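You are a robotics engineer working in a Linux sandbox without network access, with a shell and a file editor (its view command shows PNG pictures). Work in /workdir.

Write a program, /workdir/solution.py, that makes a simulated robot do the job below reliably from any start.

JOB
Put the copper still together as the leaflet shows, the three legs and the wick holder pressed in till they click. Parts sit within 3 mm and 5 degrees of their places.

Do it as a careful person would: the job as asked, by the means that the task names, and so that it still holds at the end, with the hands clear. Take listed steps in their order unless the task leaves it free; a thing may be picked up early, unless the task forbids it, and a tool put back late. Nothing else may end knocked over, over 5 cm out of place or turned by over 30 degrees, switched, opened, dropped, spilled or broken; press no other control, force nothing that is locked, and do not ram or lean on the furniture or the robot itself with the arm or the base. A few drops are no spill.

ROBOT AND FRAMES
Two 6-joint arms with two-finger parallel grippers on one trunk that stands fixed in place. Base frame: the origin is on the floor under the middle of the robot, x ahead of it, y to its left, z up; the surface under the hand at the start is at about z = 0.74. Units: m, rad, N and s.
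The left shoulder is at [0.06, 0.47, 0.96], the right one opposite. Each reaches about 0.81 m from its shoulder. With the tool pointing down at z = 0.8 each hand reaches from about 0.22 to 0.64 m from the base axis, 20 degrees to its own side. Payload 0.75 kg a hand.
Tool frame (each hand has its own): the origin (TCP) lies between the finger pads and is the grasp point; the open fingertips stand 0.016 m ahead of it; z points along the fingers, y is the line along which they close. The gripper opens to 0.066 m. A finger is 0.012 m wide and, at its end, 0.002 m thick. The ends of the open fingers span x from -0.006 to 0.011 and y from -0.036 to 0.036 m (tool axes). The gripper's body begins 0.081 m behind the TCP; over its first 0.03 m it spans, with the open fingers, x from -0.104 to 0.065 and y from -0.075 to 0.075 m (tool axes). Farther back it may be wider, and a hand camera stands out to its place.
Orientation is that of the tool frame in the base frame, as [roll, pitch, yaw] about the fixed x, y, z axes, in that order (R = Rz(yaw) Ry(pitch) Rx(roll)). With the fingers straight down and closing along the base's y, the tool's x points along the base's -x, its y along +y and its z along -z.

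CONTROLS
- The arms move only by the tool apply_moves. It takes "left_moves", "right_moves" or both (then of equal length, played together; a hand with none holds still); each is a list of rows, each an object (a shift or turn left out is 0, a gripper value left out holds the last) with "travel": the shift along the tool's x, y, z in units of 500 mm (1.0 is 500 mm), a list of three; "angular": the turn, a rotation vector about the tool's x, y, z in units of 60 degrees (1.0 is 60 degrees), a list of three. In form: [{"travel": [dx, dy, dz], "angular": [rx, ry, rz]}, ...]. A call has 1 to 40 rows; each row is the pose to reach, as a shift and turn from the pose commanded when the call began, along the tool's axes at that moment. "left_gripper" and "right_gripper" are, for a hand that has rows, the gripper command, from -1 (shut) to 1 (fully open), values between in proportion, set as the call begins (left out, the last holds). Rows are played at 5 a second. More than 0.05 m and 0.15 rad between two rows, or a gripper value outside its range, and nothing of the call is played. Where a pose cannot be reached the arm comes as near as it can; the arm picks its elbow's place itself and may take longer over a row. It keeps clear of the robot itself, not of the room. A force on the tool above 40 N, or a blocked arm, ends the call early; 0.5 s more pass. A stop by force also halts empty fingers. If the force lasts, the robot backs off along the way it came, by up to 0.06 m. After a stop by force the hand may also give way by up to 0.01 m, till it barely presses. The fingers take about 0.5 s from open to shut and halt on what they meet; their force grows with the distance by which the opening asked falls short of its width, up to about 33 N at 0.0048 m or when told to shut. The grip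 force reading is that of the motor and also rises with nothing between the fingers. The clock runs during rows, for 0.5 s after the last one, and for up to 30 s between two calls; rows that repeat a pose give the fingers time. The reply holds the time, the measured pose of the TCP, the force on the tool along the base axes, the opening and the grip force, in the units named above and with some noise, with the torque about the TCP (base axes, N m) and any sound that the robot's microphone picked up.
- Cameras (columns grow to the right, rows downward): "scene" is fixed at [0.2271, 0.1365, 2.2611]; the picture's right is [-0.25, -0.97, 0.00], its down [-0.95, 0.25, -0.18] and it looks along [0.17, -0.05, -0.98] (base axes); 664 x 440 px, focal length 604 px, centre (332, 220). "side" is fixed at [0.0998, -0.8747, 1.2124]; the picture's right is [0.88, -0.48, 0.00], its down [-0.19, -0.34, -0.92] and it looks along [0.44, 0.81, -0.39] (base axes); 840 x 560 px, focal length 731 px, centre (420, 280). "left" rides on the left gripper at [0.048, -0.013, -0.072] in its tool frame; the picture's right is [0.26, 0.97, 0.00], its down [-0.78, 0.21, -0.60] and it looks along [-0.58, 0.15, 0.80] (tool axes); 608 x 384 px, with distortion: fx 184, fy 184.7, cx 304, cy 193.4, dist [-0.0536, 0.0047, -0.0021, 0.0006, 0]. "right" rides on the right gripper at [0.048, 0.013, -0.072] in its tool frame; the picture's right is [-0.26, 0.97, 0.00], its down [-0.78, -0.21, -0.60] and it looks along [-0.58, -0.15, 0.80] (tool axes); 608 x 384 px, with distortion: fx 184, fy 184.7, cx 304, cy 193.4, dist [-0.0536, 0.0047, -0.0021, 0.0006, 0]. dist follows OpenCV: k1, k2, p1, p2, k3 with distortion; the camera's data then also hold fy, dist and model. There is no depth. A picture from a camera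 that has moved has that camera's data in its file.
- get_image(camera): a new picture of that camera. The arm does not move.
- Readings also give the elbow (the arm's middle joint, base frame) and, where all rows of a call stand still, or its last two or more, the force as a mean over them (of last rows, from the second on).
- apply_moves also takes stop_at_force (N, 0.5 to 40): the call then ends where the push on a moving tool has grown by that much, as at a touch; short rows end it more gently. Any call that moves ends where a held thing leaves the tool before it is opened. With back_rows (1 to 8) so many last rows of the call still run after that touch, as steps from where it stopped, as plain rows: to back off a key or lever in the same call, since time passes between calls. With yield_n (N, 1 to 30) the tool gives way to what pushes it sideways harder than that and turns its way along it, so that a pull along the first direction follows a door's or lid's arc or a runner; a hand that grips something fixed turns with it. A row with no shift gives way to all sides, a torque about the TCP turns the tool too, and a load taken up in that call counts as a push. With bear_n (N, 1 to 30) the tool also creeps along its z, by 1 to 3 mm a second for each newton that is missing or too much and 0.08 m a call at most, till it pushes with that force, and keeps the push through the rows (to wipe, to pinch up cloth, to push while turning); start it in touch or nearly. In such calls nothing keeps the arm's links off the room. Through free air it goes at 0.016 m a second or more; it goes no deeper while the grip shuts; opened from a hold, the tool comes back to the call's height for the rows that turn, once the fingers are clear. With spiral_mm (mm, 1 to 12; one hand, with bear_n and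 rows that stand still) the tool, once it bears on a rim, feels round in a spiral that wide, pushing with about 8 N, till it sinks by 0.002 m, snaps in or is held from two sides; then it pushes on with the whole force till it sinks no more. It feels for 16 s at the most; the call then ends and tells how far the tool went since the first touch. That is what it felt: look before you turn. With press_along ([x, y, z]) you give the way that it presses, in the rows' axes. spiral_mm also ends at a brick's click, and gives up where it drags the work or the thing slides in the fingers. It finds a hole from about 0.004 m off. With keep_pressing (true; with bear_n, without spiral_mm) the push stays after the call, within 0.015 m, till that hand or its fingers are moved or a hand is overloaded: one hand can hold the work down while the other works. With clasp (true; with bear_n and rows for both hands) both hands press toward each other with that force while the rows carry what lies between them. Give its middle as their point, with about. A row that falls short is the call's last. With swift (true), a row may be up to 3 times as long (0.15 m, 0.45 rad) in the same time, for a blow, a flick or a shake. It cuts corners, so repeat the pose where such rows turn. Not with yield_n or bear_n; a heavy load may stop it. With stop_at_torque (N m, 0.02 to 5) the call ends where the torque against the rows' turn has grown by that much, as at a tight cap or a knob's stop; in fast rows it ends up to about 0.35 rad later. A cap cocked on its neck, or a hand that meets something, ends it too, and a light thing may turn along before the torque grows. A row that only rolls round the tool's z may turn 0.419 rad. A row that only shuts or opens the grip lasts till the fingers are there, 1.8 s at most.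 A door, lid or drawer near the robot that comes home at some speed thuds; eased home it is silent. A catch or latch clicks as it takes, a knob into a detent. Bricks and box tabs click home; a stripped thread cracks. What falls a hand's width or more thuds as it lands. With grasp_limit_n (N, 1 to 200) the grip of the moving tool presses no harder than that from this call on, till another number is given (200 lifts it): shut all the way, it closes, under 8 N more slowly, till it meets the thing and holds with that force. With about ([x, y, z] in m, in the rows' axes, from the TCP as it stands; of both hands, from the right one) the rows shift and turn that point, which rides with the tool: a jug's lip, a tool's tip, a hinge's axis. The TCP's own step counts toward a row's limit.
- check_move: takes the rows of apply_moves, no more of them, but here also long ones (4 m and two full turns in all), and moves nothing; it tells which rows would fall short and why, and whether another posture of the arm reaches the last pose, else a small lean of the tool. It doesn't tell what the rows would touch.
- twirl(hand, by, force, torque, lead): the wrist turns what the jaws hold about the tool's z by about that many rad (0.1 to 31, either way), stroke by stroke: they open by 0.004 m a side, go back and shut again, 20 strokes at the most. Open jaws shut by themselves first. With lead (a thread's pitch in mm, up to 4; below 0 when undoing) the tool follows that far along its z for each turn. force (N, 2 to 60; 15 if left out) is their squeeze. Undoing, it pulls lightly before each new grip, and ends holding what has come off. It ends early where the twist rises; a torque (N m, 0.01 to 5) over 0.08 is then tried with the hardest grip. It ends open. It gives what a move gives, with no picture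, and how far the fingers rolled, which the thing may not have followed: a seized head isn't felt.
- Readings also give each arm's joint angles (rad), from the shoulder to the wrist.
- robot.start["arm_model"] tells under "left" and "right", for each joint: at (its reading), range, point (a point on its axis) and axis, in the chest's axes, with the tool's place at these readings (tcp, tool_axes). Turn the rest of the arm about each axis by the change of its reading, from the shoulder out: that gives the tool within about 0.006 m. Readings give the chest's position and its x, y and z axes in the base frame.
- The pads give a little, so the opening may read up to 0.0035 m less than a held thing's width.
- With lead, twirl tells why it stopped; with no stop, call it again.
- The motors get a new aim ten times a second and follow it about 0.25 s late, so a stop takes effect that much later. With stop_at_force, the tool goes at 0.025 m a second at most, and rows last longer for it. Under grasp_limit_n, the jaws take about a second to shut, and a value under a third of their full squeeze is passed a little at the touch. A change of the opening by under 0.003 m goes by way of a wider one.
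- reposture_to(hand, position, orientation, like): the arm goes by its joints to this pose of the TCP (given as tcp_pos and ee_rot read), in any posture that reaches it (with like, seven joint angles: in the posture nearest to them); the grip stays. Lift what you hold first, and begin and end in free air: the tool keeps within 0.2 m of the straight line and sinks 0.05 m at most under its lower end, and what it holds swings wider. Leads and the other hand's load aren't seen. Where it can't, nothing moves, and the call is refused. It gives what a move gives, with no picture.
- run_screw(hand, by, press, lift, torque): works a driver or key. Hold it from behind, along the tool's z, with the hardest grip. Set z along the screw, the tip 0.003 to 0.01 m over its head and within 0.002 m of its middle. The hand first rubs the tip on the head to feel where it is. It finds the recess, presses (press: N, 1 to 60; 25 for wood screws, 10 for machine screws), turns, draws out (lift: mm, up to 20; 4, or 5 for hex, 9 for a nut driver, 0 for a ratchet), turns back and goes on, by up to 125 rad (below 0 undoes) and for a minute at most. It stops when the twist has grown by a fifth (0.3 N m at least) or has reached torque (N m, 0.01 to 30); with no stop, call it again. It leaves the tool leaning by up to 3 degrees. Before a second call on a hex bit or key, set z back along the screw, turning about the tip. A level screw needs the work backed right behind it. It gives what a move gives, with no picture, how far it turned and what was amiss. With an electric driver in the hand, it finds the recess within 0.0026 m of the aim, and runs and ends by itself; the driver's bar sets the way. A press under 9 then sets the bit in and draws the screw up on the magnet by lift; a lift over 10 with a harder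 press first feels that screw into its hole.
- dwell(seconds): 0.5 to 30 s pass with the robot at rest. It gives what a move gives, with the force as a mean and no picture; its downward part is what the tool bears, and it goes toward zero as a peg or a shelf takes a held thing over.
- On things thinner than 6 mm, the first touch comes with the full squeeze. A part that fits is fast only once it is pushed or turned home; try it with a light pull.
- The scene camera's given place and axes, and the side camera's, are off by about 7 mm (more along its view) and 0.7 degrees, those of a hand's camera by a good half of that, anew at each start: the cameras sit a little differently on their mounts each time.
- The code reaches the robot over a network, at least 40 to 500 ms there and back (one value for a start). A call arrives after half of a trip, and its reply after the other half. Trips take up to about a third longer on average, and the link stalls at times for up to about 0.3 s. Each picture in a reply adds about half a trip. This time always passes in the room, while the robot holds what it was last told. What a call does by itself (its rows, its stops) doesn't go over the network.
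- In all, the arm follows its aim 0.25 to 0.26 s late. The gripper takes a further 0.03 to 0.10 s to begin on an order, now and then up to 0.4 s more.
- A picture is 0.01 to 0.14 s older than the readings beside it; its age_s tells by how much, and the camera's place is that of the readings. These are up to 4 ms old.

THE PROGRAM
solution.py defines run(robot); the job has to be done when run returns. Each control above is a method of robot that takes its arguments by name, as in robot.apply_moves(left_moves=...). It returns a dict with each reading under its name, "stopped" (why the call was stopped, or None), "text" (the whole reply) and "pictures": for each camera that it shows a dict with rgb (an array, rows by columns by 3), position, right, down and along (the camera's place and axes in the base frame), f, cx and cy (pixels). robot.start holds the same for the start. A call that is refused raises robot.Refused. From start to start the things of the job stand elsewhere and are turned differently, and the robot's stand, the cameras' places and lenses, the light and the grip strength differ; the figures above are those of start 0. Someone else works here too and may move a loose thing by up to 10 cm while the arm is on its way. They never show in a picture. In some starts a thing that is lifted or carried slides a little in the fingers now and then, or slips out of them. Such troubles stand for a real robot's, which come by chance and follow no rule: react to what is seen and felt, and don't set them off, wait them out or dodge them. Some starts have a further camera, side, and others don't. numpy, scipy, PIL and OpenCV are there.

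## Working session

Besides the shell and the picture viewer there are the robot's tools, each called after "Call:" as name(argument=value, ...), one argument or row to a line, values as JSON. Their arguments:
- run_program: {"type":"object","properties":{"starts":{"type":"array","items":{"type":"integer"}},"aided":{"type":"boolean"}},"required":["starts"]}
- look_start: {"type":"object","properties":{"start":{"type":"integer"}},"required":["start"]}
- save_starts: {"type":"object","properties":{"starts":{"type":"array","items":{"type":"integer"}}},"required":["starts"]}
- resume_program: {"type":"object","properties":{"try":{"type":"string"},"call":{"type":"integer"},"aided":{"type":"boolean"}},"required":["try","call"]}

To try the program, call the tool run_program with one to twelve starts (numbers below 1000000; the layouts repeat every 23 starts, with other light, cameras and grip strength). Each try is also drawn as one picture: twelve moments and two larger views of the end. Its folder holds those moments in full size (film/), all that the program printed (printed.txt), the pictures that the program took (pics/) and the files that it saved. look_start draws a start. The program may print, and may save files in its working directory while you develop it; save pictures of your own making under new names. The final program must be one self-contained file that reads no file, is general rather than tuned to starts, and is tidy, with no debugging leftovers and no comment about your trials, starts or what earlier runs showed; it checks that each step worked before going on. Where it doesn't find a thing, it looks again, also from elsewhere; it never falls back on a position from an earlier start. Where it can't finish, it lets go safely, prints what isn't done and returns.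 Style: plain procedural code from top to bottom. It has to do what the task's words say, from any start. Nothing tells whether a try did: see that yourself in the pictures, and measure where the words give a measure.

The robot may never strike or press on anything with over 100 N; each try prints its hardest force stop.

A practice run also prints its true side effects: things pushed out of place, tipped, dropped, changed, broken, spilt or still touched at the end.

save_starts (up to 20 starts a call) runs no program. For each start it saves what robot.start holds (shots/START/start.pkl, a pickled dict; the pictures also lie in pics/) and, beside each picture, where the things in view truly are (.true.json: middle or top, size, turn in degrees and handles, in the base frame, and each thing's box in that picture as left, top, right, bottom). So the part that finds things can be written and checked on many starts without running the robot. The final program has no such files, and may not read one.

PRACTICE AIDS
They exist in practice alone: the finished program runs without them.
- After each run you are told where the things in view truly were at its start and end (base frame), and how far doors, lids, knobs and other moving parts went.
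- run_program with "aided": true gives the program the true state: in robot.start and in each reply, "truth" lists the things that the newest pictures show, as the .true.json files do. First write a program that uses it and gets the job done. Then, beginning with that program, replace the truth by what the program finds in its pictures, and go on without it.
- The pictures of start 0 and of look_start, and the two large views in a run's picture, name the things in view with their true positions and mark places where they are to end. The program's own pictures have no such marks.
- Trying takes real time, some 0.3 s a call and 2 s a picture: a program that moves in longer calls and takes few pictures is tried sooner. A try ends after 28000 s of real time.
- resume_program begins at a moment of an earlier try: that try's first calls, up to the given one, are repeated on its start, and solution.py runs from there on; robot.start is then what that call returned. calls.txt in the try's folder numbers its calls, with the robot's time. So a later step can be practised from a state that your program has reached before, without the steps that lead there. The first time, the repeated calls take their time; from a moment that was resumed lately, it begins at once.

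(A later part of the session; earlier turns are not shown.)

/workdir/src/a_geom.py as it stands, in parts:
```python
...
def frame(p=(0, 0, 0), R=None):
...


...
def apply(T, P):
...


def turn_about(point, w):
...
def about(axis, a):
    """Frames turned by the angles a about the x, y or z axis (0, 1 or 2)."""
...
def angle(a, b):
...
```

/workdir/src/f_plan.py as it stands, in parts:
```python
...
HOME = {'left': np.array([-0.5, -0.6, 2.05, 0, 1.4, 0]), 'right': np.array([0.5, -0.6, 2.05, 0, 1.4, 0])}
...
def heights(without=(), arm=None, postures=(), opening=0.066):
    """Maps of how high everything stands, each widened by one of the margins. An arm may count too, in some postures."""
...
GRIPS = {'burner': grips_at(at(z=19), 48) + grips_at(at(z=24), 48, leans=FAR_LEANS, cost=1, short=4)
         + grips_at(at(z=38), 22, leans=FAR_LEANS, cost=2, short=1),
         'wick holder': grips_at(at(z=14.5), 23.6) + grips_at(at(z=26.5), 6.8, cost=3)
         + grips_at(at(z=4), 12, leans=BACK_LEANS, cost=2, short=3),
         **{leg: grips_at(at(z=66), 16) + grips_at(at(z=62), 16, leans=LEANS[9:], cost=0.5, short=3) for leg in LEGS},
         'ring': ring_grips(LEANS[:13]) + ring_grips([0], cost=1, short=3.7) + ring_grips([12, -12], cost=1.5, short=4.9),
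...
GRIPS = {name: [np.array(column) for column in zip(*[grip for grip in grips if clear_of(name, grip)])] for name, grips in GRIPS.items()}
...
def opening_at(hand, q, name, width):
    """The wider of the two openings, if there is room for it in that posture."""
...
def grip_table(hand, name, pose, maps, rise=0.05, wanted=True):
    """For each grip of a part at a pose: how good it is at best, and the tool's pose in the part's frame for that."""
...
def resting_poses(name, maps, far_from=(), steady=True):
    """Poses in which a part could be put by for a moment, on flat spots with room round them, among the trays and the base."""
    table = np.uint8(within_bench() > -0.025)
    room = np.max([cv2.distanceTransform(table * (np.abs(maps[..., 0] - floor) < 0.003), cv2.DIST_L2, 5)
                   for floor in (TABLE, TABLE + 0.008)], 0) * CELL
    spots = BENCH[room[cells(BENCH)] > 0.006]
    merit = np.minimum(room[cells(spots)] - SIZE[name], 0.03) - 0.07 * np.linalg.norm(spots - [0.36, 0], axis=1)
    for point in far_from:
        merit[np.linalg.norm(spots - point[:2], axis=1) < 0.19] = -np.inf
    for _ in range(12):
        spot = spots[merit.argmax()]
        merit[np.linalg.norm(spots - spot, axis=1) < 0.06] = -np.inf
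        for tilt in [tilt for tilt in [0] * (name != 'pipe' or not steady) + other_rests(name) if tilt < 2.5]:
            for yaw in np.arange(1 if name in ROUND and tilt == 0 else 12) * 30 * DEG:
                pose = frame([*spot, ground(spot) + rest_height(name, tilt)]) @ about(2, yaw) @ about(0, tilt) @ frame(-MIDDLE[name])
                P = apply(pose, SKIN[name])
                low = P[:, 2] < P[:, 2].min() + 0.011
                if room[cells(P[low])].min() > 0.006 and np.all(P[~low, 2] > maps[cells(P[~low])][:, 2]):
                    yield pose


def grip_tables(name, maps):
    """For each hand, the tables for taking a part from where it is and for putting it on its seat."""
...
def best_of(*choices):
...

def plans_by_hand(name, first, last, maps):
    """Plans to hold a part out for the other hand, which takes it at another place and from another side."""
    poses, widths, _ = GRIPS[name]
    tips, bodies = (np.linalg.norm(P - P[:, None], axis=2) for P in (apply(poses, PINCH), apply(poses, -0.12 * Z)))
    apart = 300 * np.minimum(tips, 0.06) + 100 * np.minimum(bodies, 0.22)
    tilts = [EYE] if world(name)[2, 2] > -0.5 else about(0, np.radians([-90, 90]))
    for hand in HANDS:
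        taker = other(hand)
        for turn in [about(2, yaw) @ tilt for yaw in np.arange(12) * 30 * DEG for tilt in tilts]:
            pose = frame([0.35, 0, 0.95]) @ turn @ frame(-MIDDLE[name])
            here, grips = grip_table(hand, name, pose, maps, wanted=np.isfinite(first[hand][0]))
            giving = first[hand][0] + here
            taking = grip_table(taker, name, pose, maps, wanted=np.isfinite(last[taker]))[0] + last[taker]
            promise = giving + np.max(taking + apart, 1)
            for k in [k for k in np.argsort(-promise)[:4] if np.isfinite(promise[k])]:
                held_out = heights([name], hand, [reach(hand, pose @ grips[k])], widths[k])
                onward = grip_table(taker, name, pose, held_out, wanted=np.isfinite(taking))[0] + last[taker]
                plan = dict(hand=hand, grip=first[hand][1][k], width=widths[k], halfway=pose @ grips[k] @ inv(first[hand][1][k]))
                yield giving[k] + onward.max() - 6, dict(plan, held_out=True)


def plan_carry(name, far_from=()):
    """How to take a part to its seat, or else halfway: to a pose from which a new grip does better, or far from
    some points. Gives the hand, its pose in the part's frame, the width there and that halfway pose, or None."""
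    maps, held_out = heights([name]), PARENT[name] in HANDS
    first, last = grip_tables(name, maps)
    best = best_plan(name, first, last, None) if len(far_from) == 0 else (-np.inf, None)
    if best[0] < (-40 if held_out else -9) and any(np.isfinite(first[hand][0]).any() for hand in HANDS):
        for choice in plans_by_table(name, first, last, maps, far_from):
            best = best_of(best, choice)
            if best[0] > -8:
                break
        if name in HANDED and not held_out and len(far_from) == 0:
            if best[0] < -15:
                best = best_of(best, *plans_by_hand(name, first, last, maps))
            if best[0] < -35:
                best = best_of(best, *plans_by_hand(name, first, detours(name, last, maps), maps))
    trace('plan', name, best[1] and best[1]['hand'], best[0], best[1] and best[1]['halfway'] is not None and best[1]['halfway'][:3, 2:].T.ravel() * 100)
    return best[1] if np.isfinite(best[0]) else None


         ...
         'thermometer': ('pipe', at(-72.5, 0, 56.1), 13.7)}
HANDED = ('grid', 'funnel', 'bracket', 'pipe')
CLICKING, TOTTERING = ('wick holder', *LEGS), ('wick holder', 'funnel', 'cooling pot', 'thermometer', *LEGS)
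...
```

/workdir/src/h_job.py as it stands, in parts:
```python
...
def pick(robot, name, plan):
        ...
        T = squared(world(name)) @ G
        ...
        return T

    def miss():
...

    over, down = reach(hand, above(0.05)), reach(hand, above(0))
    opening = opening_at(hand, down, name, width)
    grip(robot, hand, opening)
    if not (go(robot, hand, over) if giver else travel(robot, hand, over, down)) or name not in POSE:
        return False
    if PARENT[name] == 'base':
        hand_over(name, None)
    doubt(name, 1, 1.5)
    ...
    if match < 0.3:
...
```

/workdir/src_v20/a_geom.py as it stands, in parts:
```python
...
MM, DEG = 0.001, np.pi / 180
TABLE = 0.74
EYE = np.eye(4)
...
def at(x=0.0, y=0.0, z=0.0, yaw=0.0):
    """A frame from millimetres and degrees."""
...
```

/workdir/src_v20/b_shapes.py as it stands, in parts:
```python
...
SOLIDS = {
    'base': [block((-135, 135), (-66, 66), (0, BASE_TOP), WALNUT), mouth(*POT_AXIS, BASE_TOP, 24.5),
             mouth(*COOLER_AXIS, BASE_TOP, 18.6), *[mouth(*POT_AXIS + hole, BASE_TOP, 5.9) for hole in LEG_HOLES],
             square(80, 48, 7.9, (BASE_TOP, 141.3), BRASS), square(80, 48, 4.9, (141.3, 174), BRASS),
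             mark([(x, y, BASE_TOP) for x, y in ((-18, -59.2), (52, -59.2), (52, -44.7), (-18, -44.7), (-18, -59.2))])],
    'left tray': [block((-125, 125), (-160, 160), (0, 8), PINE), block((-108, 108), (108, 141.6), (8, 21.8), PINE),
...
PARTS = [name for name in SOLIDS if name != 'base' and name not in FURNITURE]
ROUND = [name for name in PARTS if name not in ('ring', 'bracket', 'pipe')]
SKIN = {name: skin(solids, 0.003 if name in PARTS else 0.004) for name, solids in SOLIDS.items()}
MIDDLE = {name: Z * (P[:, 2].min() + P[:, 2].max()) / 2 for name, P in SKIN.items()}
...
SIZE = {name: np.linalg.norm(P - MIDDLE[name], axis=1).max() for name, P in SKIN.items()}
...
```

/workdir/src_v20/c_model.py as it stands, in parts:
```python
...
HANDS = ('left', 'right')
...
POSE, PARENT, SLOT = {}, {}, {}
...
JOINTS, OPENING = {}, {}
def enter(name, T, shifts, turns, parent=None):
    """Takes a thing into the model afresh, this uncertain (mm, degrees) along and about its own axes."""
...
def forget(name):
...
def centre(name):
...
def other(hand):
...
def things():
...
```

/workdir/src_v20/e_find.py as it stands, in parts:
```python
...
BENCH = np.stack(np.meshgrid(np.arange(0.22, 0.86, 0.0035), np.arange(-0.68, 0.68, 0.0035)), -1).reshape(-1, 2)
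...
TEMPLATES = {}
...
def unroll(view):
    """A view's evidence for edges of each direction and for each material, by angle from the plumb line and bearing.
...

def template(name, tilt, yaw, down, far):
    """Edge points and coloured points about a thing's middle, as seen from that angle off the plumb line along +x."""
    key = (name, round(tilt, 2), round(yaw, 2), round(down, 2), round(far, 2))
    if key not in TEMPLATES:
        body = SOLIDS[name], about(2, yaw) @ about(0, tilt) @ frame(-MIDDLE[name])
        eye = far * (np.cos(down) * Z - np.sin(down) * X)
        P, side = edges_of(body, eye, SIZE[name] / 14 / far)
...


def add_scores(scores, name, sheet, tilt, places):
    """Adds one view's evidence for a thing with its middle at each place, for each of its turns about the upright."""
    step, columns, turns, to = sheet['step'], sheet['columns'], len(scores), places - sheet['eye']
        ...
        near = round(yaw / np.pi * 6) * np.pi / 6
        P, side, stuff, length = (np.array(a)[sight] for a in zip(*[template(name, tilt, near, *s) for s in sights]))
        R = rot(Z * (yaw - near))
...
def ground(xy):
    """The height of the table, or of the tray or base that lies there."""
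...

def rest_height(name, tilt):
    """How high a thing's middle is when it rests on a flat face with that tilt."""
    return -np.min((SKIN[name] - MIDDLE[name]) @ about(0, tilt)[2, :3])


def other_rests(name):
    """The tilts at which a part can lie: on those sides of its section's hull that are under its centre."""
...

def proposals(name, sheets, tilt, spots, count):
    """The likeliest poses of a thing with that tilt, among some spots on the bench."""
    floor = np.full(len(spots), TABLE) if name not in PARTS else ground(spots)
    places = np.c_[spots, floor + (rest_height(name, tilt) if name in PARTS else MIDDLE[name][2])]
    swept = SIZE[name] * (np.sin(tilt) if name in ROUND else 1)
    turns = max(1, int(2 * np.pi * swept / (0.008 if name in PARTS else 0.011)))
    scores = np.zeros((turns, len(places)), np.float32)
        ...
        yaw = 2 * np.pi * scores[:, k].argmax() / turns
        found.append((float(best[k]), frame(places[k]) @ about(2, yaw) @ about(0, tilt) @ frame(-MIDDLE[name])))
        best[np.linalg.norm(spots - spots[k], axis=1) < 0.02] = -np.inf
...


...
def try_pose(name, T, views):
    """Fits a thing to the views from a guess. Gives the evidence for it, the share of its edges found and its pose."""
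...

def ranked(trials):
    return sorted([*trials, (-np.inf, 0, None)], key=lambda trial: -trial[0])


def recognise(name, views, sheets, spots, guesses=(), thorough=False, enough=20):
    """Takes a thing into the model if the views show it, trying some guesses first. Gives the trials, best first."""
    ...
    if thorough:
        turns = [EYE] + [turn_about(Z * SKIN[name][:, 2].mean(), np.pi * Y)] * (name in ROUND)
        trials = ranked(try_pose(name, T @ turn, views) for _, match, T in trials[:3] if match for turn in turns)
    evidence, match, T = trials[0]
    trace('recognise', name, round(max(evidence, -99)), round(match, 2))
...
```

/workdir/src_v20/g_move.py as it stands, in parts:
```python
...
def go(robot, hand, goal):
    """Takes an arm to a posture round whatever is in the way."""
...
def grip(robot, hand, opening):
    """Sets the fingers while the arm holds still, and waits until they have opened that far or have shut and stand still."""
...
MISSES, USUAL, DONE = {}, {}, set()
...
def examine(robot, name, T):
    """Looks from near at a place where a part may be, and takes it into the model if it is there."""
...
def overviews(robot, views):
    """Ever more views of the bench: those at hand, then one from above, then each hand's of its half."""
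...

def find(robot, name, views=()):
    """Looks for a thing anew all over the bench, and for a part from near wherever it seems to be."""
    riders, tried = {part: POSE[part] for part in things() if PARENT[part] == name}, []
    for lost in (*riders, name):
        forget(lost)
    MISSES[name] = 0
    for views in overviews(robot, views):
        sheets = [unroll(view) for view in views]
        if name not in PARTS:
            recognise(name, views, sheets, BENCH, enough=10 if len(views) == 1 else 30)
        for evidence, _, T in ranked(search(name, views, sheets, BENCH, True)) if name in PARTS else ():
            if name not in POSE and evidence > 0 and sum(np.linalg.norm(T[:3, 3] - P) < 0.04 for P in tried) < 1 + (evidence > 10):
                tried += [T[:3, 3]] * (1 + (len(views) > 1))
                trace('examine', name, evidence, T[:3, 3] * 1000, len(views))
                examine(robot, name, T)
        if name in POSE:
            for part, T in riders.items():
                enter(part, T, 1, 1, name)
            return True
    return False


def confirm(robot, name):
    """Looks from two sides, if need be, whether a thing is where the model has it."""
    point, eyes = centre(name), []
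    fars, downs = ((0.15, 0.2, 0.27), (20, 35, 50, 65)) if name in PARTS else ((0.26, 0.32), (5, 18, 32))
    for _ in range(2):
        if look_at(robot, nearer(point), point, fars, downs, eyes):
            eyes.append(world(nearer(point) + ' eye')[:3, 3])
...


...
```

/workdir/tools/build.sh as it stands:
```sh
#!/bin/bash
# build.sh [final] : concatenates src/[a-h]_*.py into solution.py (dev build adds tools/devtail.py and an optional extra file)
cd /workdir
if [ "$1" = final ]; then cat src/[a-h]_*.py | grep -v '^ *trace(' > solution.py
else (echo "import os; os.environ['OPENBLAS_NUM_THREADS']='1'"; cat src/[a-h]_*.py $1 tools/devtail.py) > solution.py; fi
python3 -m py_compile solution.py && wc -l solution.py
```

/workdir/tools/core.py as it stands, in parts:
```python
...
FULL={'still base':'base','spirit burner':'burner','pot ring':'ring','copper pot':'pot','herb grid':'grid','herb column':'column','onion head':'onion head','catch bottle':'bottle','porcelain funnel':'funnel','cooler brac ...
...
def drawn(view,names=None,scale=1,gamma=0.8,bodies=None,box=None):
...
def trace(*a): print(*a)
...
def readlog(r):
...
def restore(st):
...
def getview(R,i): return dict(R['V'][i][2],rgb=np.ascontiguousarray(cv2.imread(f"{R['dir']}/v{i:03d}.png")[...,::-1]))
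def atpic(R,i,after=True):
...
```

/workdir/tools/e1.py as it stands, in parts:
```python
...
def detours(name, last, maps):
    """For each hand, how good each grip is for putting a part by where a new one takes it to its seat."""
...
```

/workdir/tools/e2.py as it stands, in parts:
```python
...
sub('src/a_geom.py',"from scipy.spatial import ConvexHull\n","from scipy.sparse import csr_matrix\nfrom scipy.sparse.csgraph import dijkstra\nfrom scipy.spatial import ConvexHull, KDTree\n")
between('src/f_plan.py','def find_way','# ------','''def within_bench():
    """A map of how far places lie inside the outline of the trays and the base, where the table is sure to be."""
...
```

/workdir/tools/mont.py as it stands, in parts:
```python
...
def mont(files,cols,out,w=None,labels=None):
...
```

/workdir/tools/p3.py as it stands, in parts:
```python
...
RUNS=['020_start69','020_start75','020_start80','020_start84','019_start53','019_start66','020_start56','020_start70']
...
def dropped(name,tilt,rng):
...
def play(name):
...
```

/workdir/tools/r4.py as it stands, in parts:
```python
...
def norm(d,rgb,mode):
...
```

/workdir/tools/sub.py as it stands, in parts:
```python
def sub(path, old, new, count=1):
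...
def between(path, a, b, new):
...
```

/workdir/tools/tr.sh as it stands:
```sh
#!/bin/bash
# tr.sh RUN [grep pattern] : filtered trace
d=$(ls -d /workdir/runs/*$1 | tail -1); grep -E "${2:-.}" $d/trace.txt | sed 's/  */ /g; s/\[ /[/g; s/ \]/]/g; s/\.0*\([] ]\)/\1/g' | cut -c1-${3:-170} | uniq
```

```bash
cd /workdir/tools; export OPENBLAS_NUM_THREADS=1; cat > t.py <<'EOF'
from p3 import *
import core
for name,ti,K in (('funnel',0,6),('pipe',0,6),('grid',0,3)):
    rng=np.random.default_rng(3)
    for k in range(K+1):
        restore(ST[RUNS[k%len(RUNS)],name]);pose=dropped(name,other_rests(name)[ti],rng)
    POSE[name]=pose;core.trace=print;print(name,centre(name),centre('base'))
    maps=heights([name]);first,last=grip_tables(name,maps);print({h:(np.isfinite(first[h][0]).sum(),np.isfinite(last[h]).sum()) for h in HANDS})
    d=detours(name,last,maps);print({h:(np.isfinite(d[h]).sum(),d[h].max()) for h in HANDS})
    for goal in (last,d): print(sorted([round(c[0],1) for c in plans_by_hand(name,first,goal,maps)])[-5:])
    plan_carry(name)
EOF
timeout 400 python3 t.py
```

```text
funnel [ 0.32 -0.29  0.77] [0.41 0.   0.76]
{'left': (np.int64(0), np.int64(4)), 'right': (np.int64(23), np.int64(17))}
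{'left': (np.int64(25), np.float64(-4.880191953712687)), 'right': (np.int64(20), np.float64(-5.071300632008588))}
[]
[]
plan funnel left -inf False
pipe [ 0.5  -0.26  0.76] [0.41 0.   0.76]
{'left': (np.int64(0), np.int64(167)), 'right': (np.int64(40), np.int64(145))}
{'left': (np.int64(24), np.float64(-12.195068723915128)), 'right': (np.int64(51), np.float64(-11.019506787269037))}
[]
[]
plan pipe right -56.54642908637464 [   0.   -100.      0.     43.     -7.46   74.81]
grid [0.61 0.13 0.75] [0.49 0.01 0.76]
{'left': (np.int64(1), np.int64(16)), 'right': (np.int64(0), np.int64(8))}
{'left': (np.int64(14), np.float64(-6.515893146326765)), 'right': (np.int64(14), np.float64(-6.528941335508034))}
[np.float64(-inf), np.float64(-inf), np.float64(-inf), np.float64(-inf), np.float64(-inf)]
[np.float64(-inf), np.float64(-inf), np.float64(-inf), np.float64(-inf), np.float64(-inf)]
plan grid left -65.29694428929069 [-39.57 -68.53 -61.14  36.51   1.84  76.08]
```

```bash
cd /workdir/tools; export OPENBLAS_NUM_THREADS=1; cat > e1.py <<'EOF'
from sub import *
sub('src/f_plan.py', "def plans_by_hand(name, first, last, maps):", "def plans_by_hand(name, first, last, maps, place):")
sub('src/f_plan.py', "frame([0.35, 0, 0.95]) @ turn", "frame(place) @ turn")
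between('src/f_plan.py', "        if name in HANDED and not held_out", "    trace('plan'", '''        for place in MEETING_PLACES if name in HANDED and not held_out and len(far_from) == 0 else ():
            if best[0] < -15 - 10 * (place is not MEETING_PLACES[0]):
                best = best_of(best, *plans_by_hand(name, first, last, maps, place))
            if best[0] < -35:
                best = best_of(best, *plans_by_hand(name, first, detours(name, last, maps), maps, place))
''')
sub('src/f_plan.py', "HANDED = ('grid', 'funnel', 'bracket', 'pipe')", "HANDED, MEETING_PLACES = ('grid', 'funnel', 'bracket', 'pipe'), ((0.35, 0, 0.95), (0.3, 0, 1.07))")
EOF
python3 e1.py; cat > t.py <<'EOF'
from p3 import *
import core
for name,ti,K in (('funnel',0,6),('pipe',0,6),('grid',0,3)):
    rng=np.random.default_rng(3)
    for k in range(K+1):
        restore(ST[RUNS[k%len(RUNS)],name]);pose=dropped(name,other_rests(name)[ti],rng)
    POSE[name]=pose;core.trace=print;print(name,centre(name),centre('base'))
    maps=heights([name]);first,last=grip_tables(name,maps)
    for place in ((0.3,0,1.07),(0.35,0,1.07),(0.4,0,1.1),(0.3,0,1.0),(0.3,-0.12,0.95),(0.3,0.12,0.95)): print(place,sorted([round(float(c[0]),1) for c in plans_by_hand(name,first,last,maps,place)])[-5:])
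    if name=='grid':
        print(GRIPS[name][0][np.isfinite(first['left'][0])])
        for pose in list(resting_poses(name,maps))[:13]: print(np.round(pose[:3,2],2),[np.flatnonzero(np.isfinite(grip_table(h,name,pose,maps)[0])) for h in HANDS])
        print([np.flatnonzero(np.isfinite(last[h])) for h in HANDS]); print(np.round(np.degrees(np.arctan2(GRIPS[name][0][:,0,2],-GRIPS[name][0][:,2,2]))),GRIPS[name][1])
EOF
timeout 400 python3 t.py
```

```text
funnel [ 0.32 -0.29  0.77] [0.41 0.   0.76]
(0.3, 0, 1.07) [-15.9, -15.7, -15.7, -15.1, -15.1]
(0.35, 0, 1.07) [-15.8, -15.2, -15.2, -15.1, -15.1]
(0.4, 0, 1.1) [-16.1, -16.1, -16.1, -15.3, -15.3]
(0.3, 0, 1.0) [-15.9, -15.3, -15.3, -14.4, -14.4]
(0.3, -0.12, 0.95) [-17.3, -16.0, -16.0, -15.5, -15.5]
(0.3, 0.12, 0.95) [-18.9, -16.9, -16.9, -15.1, -15.1]
pipe [ 0.5  -0.26  0.76] [0.41 0.   0.76]
(0.3, 0, 1.07) [-19.7, -18.2, -18.0, -18.0, -16.9]
(0.35, 0, 1.07) [-20.5, -19.9, -18.5, -18.2, -17.9]
(0.4, 0, 1.1) [-inf, -23.0, -20.2, -19.3, -18.3]
(0.3, 0, 1.0) [-22.8, -22.7, -19.9, -18.7, -17.7]
(0.3, -0.12, 0.95) [-17.8, -17.6, -17.2, -17.0, -16.9]
(0.3, 0.12, 0.95) [-20.5, -18.4, -18.3, -16.1, -14.8]
grid [0.61 0.13 0.75] [0.49 0.01 0.76]
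(0.3, 0, 1.07) [-inf, -inf, -inf, -inf, -inf]
(0.35, 0, 1.07) [-inf, -inf, -inf, -inf, -inf]
(0.4, 0, 1.1) [-inf, -inf, -inf, -inf, -inf]
(0.3, 0, 1.0) [-inf, -inf, -inf, -inf, -inf]
(0.3, -0.12, 0.95) [-inf, -inf, -inf, -inf, -inf]
(0.3, 0.12, 0.95) [-inf, -inf, -inf, -inf, -inf]
[[[ 0.26  0.    0.97 -0.01]
  [ 0.    1.    0.    0.  ]
  [-0.97  0.    0.26  0.  ]
  [ 0.    0.    0.    1.  ]]]
[0. 0. 1.] [array([ 0,  1,  2,  3,  4,  5,  6,  7,  8,  9, 10, 11, 12, 13]), array([ 0,  1,  2,  3,  4,  5,  6,  7,  8,  9, 10, 11, 12, 13])]
[ 0.   -0.79 -0.61] [array([30, 31, 32, 33, 34, 35, 36, 37, 38, 39, 40]), array([27, 28, 29, 30, 31, 32, 33, 34, 35])]
[ 0.4  -0.69 -0.61] [array([32, 34, 36, 37, 39]), array([28, 29, 30, 31, 32, 33, 34, 35, 36, 37])]
[ 0.69 -0.4  -0.61] [array([32, 33, 34, 35, 36, 37, 38, 39, 40]), array([29, 30, 31, 32, 33, 34, 35, 36, 37, 38, 39])]
[ 0.79 -0.   -0.61] [array([31, 32, 33, 34, 35, 36, 37, 38, 39, 40]), array([30, 31, 32, 33, 34, 35, 36, 37, 38, 39, 40])]
[ 0.69  0.4  -0.61] [array([31, 32, 33, 34, 35, 36, 37, 38, 39, 40]), array([33, 34, 35, 36, 37, 38, 39, 40])]
[ 0.4   0.69 -0.61] [array([28, 29, 30, 31, 32, 33, 34, 35, 36, 37]), array([32, 34, 36, 38, 39])]
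[ 0.    0.79 -0.61] [array([27, 28, 29, 30, 31, 32, 33, 34, 35]), array([30, 31, 32, 33, 34, 35, 36, 37, 38, 39, 40])]
[-0.4   0.69 -0.61] [array([27, 28, 29, 30, 31, 32, 33, 34, 35]), array([28, 29, 30, 31, 32, 33, 34, 35, 36, 37, 38, 39])]
[-0.69  0.4  -0.61] [array([27, 28, 29, 30, 31, 32, 33, 34, 35]), array([27, 28, 29, 30, 31, 32, 33, 34, 35, 36, 37, 38])]
[-0.79  0.   -0.61] [array([27, 28, 29, 30, 31, 32, 33, 34]), array([27, 28, 29, 30, 31, 32, 33, 34])]
[-0.69 -0.4  -0.61] [array([27, 28, 29, 30, 31, 32, 33, 34]), array([27, 28, 29, 30, 31, 32, 33])]
[-0.4  -0.69 -0.61] [array([28, 29, 30, 31, 32, 33, 34, 35]), array([28, 29, 30, 31, 32, 33])]
[array([ 1,  2,  3,  4,  5,  6,  7,  8,  9, 10, 11, 12, 13, 14, 15, 16]), array([ 9, 10, 11, 12, 13, 14, 15, 16])]
[   0.   10.  -10.   18.  -18.   25.  -25.   32.  -32.   40.  -40.   47.  -47.   55.  -55.   65.  -65.   78.  -78.   90.  -90.  105.   55.  -55.   65.  -65.   78.  -78.
   90.  -90.  105. -105.  120. -120.  135. -135.  150. -150.  165. -165.  180.] [0.01 0.01 0.01 0.01 0.01 0.01 0.01 0.01 0.01 0.01 0.01 0.01 0.01 0.01 0.01 0.01 0.01 0.01 0.01 0.01 0.01 0.01 0.05 0.05 0.05 0.05 0.05 0.05 0.05 0.05 0.05 0.05 0.05
 0.05 0.05 0.05 0.05 0.05 0.05 0.05 0.05]
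```

```bash
cd /workdir/tools; export OPENBLAS_NUM_THREADS=1; (timeout 550 python3 p3.py 6 column thermo > /tmp/p3a.txt 2>&1 &); timeout 550 python3 p3.py 6 grid; cat /tmp/p3a.txt
```

```text
grid 128 ['hand>0>ok', '128>hand>ok', 'hand>ok', '128>hand>ok', '128>hand>ok', 'hand>0>ok'] 31s
grid 180 ['hand>0>ok', 'hand>0>ok', 'hand>ok', 'hand>ok', 'hand>ok', 'hand>0>ok'] 11s
column 90 ['ok', 'ok', 'ok', 'ok', 'ok', 'ok'] 1s
column 180 ['90>ok', '90>ok', '90>ok', '90>ok', '90>ok', '90>ok'] 5s
thermometer 90 ['ok', 'ok', 'ok', 'ok', 'ok', 'ok'] 0s
thermometer 180 ['90>ok', '90>ok', '90>ok', '90>ok', '90>ok', '90>ok'] 15s
thermometer 48 ['ok', 'ok', 'ok', 'ok', 'ok', 'ok'] 0s
```

```bash
cd /workdir; cat tools/f2.py; for r in 92 95; do tools/tr.sh 022_start$r "STEP|plan|recog|examine|DROP|review" 150 | tail -22; done
```

```text
# f2.py RUN name pics... : replay of a close examination
from core import *
import core
R=readlog(sys.argv[1]);name=sys.argv[2];ids=[int(x) for x in sys.argv[3:]]
atpic(R,ids[-1]+1,False);T=world(name) if name in POSE else None;point=centre(name);forget(name)
views=[getview(R,i) for i in ids];sheets=[unroll(v) for v in views]
tr=recognise(name,views,sheets,BENCH[np.linalg.norm(BENCH-point[:2],axis=1)<0.1],[],True,15)
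for e,m,T in tr[:-1]: print(round(e),round(m,2),apply(T,MIDDLE[name])*1000,round(angle(T[:3,2],Z)/DEG))
print([t for t in R['V'][ids[-1]][4] if FULL.get(t['name'])==name])
mont([drawn(v,scale=400,box=(centre(name),0.17)) for v in views],3,'v/a.png',400,[str(i) for i in ids])
[244 p112 395s] STEP pot
[244 p112 395s] plan pot left -0.62 False
[254 p115 416s] review pot 2
[261 p118 437s] examine pot 17.72 [402.1 319.1 748.9] 1
[267 p121 451s] recognise pot 62 0.6
[267 p121 451s] STEP pot
[267 p121 451s] plan pot left -0.62 False
[279 p125 468s] DROP pot way [486.9 237.7 984]
[286 p126 482s] examine pot 12.41 [490.7 227.3 757.6] 1
[292 p129 500s] recognise pot -1 0.18
[292 p129 500s] examine pot 12.36 [489.9 227.7 752.5] 1
[297 p132 516s] recognise pot -2 0.19
[297 p132 516s] examine pot 8.66 [506 212.3 816.5] 1
[302 p135 529s] recognise pot -4 0.19
[335 p150 640s] examine pot 13.23 [491.7 226 757.2] 1
[341 p153 655s] recognise pot -4 0.2
[341 p153 655s] examine pot 6.25 [508.3 187.4 775.5] 1
[347 p156 671s] recognise pot -6 0.22
[347 p156 671s] examine pot 3.52 [500.1 220.4 804.9] 1
[353 p159 686s] recognise pot -1 0.18
[353 p159 686s] examine pot 1.42 [462.4 175.5 810.4] 1
[358 p162 698s] recognise pot 1 0.21
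[34 p16 86s] recognise thermometer 22 0.55
[34 p16 86s] recognise wick holder 1 0.37
[34 p16 86s] examine wick holder 4.05 [664.4 411.4 741.3] 15
[40 p19 138s] recognise wick holder 30 0.54
[40 p19 138s] STEP burner
[40 p19 138s] plan burner left -2.6 False
[78 p35 189s] STEP wick holder
[78 p35 189s] plan wick holder left -5.72 False
[119 p53 260s] STEP first leg
[119 p53 260s] plan first leg left -1.6 False
[131 p57 278s] DROP first leg lift [592.6 364.3 828.7]
[138 p58 298s] examine first leg 5.59 [589 364.1 833.4] 1
[144 p61 312s] recognise first leg 46 0.58
[144 p61 312s] STEP first leg
[144 p61 312s] plan first leg left -1.6 False
[173 p73 360s] STEP second leg
[173 p73 360s] plan second leg left -1.4 False
[206 p89 404s] STEP third leg
[206 p89 404s] plan third leg left -1.08 False
[235 p101 452s] STEP ring
[235 p101 452s] plan ring left -2.41 False
[247 p105 473s] DROP ring way [490 248.4 971.1]
```

```bash
cd /workdir; export OPENBLAS_NUM_THREADS=1; tools/tr.sh 022_start95 "STEP|plan|recog|examine|DROP|review" 150 | tail -3; grep -n "DROP ring" -A14 runs/022_start95/trace.txt | cut -c1-150; cat > tools/t.py <<'EOF'
from core import *
ims=[]
for r,name,ids in (('022_start92','pot',(127,128,129)),('022_start95','ring',(107,108,109))):
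    R=readlog(r)
    for i in ids:
        v=atpic(R,i);t=[t for j in (i,i+1,i-1) if j in R['V'] for t in R['V'][j][4] if FULL.get(t['name'])==name]
        print(r,i,t[:1]);c=np.array(t[0]['centre']) if t else c
        ims.append(drawn(v,scale=400,box=(c,0.2)))
mont(ims,3,'/workdir/v/a.png',400)
EOF
cd tools; python3 t.py
```

```text
[235 p101 452s] STEP ring
[235 p101 452s] plan ring left -2.41 False
[247 p105 473s] DROP ring way [490 248.4 971.1]
137:[247 p105 473s] DROP ring way [490.  248.4 971.1]
138-[248 p105 474s] REPLY ['heard: thud']
022_start92 127 [{'name': 'copper pot', 'centre': [0.506, 0.201, 0.825], 'size': [0.084, 0.084, 0.07], 'yaw': -158.0, 'tilt': 24, 'foot_top_z': [0.772, 0.878]}]
022_start92 128 [{'name': 'copper pot', 'centre': [0.505, 0.201, 0.825], 'size': [0.084, 0.084, 0.07], 'yaw': -158.0, 'tilt': 24, 'foot_top_z': [0.771, 0.879]}]
022_start92 129 [{'name': 'copper pot', 'centre': [0.505, 0.201, 0.825], 'size': [0.084, 0.084, 0.07], 'yaw': -158.0, 'tilt': 24, 'foot_top_z': [0.771, 0.879]}]
022_start95 107 [{'name': 'pot ring', 'centre': [0.501, 0.239, 0.783], 'size': [0.108, 0.106, 0.005], 'yaw': -83.0, 'tilt': 37, 'foot_top_z': [0.738, 0.827]}]
022_start95 108 [{'name': 'pot ring', 'centre': [0.501, 0.239, 0.783], 'size': [0.108, 0.106, 0.005], 'yaw': -83.0, 'tilt': 37, 'foot_top_z': [0.738, 0.827]}]
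022_start95 109 [{'name': 'pot ring', 'centre': [0.501, 0.239, 0.783], 'size': [0.108, 0.106, 0.005], 'yaw': -83.0, 'tilt': 37, 'foot_top_z': [0.738, 0.827]}]
```

View /workdir/v/a.png

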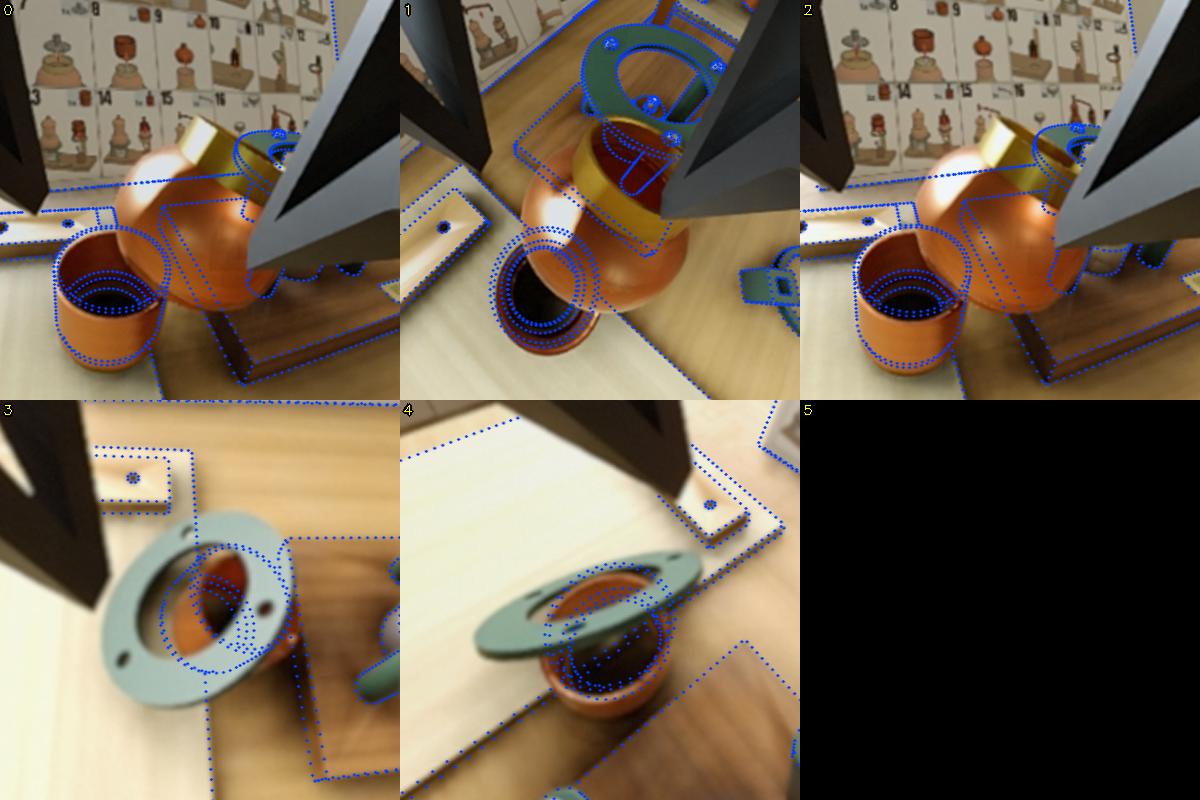

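```bash
cd /workdir/tools; export OPENBLAS_NUM_THREADS=1; cat > e1.py <<'EOF'
from sub import *
f='src/e_find.py'
sub(f,'''def template(name, tilt, yaw, down, far):
    """Edge points and coloured points about a thing's middle, as seen from that angle off the plumb line along +x."""
    key = (name, round(tilt, 2), round(yaw, 2), round(down, 2), round(far, 2))
    if key not in TEMPLATES:
        body = SOLIDS[name], about(2, yaw) @ about(0, tilt) @ frame(-MIDDLE[name])
''','''def lying(name, yaw, tilt, spin=0.0):
    """A thing's pose with its middle at the origin: spun about its own axis, tilted, and turned about the upright."""
    return about(2, yaw) @ about(0, tilt) @ about(2, spin) @ frame(-MIDDLE[name])


def template(name, yaw, tilt, spin, down, far):
    """Edge points and coloured points about a thing's middle, as seen from that angle off the plumb line along +x."""
    key = (name, *np.round([yaw, tilt, spin, down, far], 2))
    if key not in TEMPLATES:
        body = SOLIDS[name], lying(name, yaw, tilt, spin)
''')
sub(f,"def add_scores(scores, name, sheet, tilt, places):","def add_scores(scores, name, sheet, tilt, spin, places):")
sub(f,"template(name, tilt, near, *s)","template(name, near, tilt, spin, *s)")
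sub(f,'''def rest_height(name, tilt):
    """How high a thing's middle is when it rests on a flat face with that tilt."""
    return -np.min((SKIN[name] - MIDDLE[name]) @ about(0, tilt)[2, :3])
''','''def rest_height(name, tilt, spin=0.0):
    """How high a thing's middle is when it rests on a flat face with that tilt."""
    return -apply(lying(name, 0, tilt, spin), SKIN[name])[:, 2].min()
''')
sub(f,'''def proposals(name, sheets, tilt, spots, count):
    """The likeliest poses of a thing with that tilt, among some spots on the bench."""
    floor = np.full(len(spots), TABLE) if name not in PARTS else ground(spots)
    places = np.c_[spots, floor + (rest_height(name, tilt) if name in PARTS else MIDDLE[name][2])]
    swept = SIZE[name] * (np.sin(tilt) if name in ROUND else 1)
''','''def proposals(name, sheets, tilt, spots, count, spin=0.0, lift=0.0):
    """The likeliest poses of a thing with that tilt, among some spots on the bench or that high above them."""
    floor = np.full(len(spots), TABLE) if name not in PARTS else ground(spots) + lift
    places = np.c_[spots, floor + (rest_height(name, tilt, spin) if name in PARTS else MIDDLE[name][2])]
    swept = SIZE[name] * (np.sin(tilt) if name in ROUND else 1)
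''')
sub(f,"add_scores(scores, name, sheet, tilt, places)\n    if","add_scores(scores, name, sheet, tilt, spin, places)\n    if")
sub(f,"frame(places[k]) @ about(2, yaw) @ about(0, tilt) @ frame(-MIDDLE[name])","frame(places[k]) @ lying(name, yaw, tilt, spin)")
sub('src/f_plan.py',"@ about(2, yaw) @ about(0, tilt) @ frame(-MIDDLE[name])","@ lying(name, yaw, tilt)")
sub(f,"def ranked(",'''def search_askew(name, views, sheets):
    """Like search, for a part that may have fallen anyhow and be propped up on others."""
    tilts, spins = np.arange(0, 1.6 if name == 'ring' else 3.2, 0.26), np.arange(8 if name in ('bracket', 'pipe') else 1) * 45 * DEG
    found = [(*proposals(name, sheets, tilt, BENCH, 1, spin, lift)[0], tilt, spin) for tilt in tilts for spin in spins for lift in (0.005, 0.035)]
    finer = []
    for _, T, tilt, spin in sorted(found, key=lambda proposal: -proposal[0])[:10]:
        near = BENCH[np.linalg.norm(BENCH - apply(T, MIDDLE[name])[:2], axis=1) < 0.035]
        finer += [proposals(name, sheets, tilt, near, 1, spin, lift)[0] for lift in np.arange(0, 0.075, 0.008)]
    return [try_pose(name, T, views) for _, T in sorted(finer, key=lambda proposal: -proposal[0])[:12]]


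def ranked(''')
sub(f,'''        turns = [EYE] + [turn_about(Z * SKIN[name][:, 2].mean(), np.pi * Y)] * (name in ROUND)
''','''        turns = [EYE] + [turn_about(Z * SKIN[name][:, 2].mean(), np.pi * Y)] * (name in ROUND)
        turns += [at(yaw=yaw) for yaw in range(15, 120, 15) if name == 'ring']
''')
EOF
python3 e1.py; cat > t.py <<'EOF'
from core import *
for r,name in (('022_start92','pot'),('022_start95','ring')):
    R=readlog(r);print(r,[(i,R['V'][i][2]['eye'][0]) for i in R['V'] if i>(125 if name=='pot' else 105)])
EOF
python3 t.py
```

```text
022_start92 [(126, 's'), (127, 'l'), (128, 'l'), (129, 'l'), (130, 'l'), (131, 'l'), (132, 'l'), (133, 'l'), (134, 'l'), (135, 'l'), (136, 'l'), (137, 'l'), (138, 'l'), (139, 'l'), (140, 'l'), (141, 'l'), (142, 'l'), (143, 'r'), (144, 'r'), (145, 'r'), (146, 'r'), (147, 'r'), (148, 'r'), (149, 'r'), (150, 's'), (151, 'l'), (152, 'l'), (153, 'l'), (154, 'l'), (155, 'l'), (156, 'l'), (157, 'l'), (158, 'l'), (159, 'l'), (160, 'l'), (161, 'l'), (162, 'l'), (163, 'l'), (164, 'l'), (165, 'l'), (166, 'l'), (167, 'l'), (168, 'l'), (169, 'l'), (170, 'r'), (171, 'r'), (172, 'r'), (173, 'r'), (174, 'r'), (175, 'r'), (176, 'r')]
022_start95 [(106, 's'), (107, 'l'), (108, 'l'), (109, 'l'), (110, 'l'), (111, 'l'), (112, 'l'), (113, 'l'), (114, 'r'), (115, 'r'), (116, 'r'), (117, 'r'), (118, 'r'), (119, 'r'), (120, 'r'), (121, 's'), (122, 'l'), (123, 'l'), (124, 'l'), (125, 'l'), (126, 'l'), (127, 'l'), (128, 'l'), (129, 'r'), (130, 'r'), (131, 'r'), (132, 'r'), (133, 'r'), (134, 'r'), (135, 'r')]
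```

```bash
cd /workdir/tools; export OPENBLAS_NUM_THREADS=1; cat > t.py <<'EOF'
from core import *
for r,name,ids in (('022_start92','pot',[126,*range(136,150)]),('022_start95','ring',range(106,121))):
    R=readlog(r);atpic(R,ids[-1]);forget(name);views=[getview(R,i) for i in ids];sheets=[unroll(v) for v in views];t=time.time()
    for e,m,T in ranked(search_askew(name,views,sheets))[:6]: print(name,round(e),round(m,2),apply(T,MIDDLE[name])*1000,round(angle(T[:3,2],Z)/DEG))
    print(time.time()-t)
EOF
python3 t.py
```

```text
pot 88 0.53 [498.69 198.93 825.19] 23
pot 88 0.52 [498.67 198.85 825.25] 23
pot 88 0.52 [498.68 198.9  825.31] 23
pot 84 0.52 [498.7  198.85 825.44] 23
pot 54 0.4 [498.48 199.24 825.62] 22
pot 31 0.33 [499.02 198.19 822.01] 20
43.46055841445923
ring 105 0.67 [501.79 242.79 782.41] 37
ring -28 0.2 [501.79 221.21 790.32] 59
ring -34 0.22 [507.25 235.13 768.56] 23
ring -34 0.22 [507.25 235.13 768.56] 23
ring -38 0.2 [506.06 218.15 788.08] 56
ring -47 0.19 [471.08 181.07 865.62] 58
41.664767265319824
```

```bash
cd /workdir/tools; export OPENBLAS_NUM_THREADS=1; cat > e1.py <<'EOF'
from sub import *
between('src/g_move.py',"def find(robot","def confirm",'''def find(robot, name, views=()):
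    """Looks for a thing anew all over the bench, and for a part from near wherever it seems to be."""
    riders, tried = {part: POSE[part] for part in things() if PARENT[part] == name}, []
    for lost in (*riders, name):
        forget(lost)
    MISSES[name] = 0
    for views in overviews(robot, views):
        sheets = [unroll(view) for view in views]
        if name not in PARTS:
            recognise(name, views, sheets, BENCH, enough=10 if len(views) == 1 else 30)
        for evidence, _, T in ranked(search(name, views, sheets, BENCH, True)) if name in PARTS else ():
            if name not in POSE and evidence > 0 and sum(np.linalg.norm(T[:3, 3] - P) < 0.04 for P in tried) < 1 + (evidence > 10):
                tried += [T[:3, 3]] * (1 + (len(views) > 1))
                trace('examine', name, evidence, T[:3, 3] * 1000, len(views))
                examine(robot, name, T)
        if name in POSE:
            break
    if name in PARTS and name not in POSE:
        evidence, _, T = ranked(search_askew(name, views, sheets))[0]
        trace('askew', name, evidence, T[:3, 3] * 1000)
        if evidence > 10:
            examine(robot, name, T)
    for part, T in riders.items() if name in POSE else ():
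        enter(part, T, 1, 1, name)
    return name in POSE


''')
sub('src/h_job.py','''    opening = opening_at(hand, down, name, width)
    grip(robot, hand, opening)
''','''    opening = opening_at(hand, down, name, width)
    grip(robot, hand, opening)
    if not giver:
        go(robot, other(hand), HOME[other(hand)])
''')
EOF
python3 e1.py; cat > t.py <<'EOF'
from p3 import *
import core
core.trace=print
for r,name,ids in (('022_start92','pot',[126,*range(136,150)]),('022_start95','ring',range(106,121))):
    R=readlog(r);atpic(R,ids[-1]);forget(name);views=[getview(R,i) for i in ids];sheets=[unroll(v) for v in views];t=time.time()
    T=ranked(search_askew(name,views,sheets))[0][2]
    views=[getview(R,i) for i in ((127,128,129) if name=='pot' else (107,108,109))]
    recognise(name, views, [unroll(view) for view in views], BENCH[np.linalg.norm(BENCH - T[:2,3], axis=1) < 0.1], [T], True, 15)
    JOINTS.update(HOME);print(play(name))
EOF
python3 t.py
```

```text
recognise pot 49 0.56
plan pot left -1.002494016248864 False
['ok']
recognise ring 40 0.69
plan ring left -5.176844536926353 False
['ok']
```

```bash
cd /workdir; cp -r src src_v21; tools/build.sh tools/drops.py
```

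```text
2195 solution.py
```

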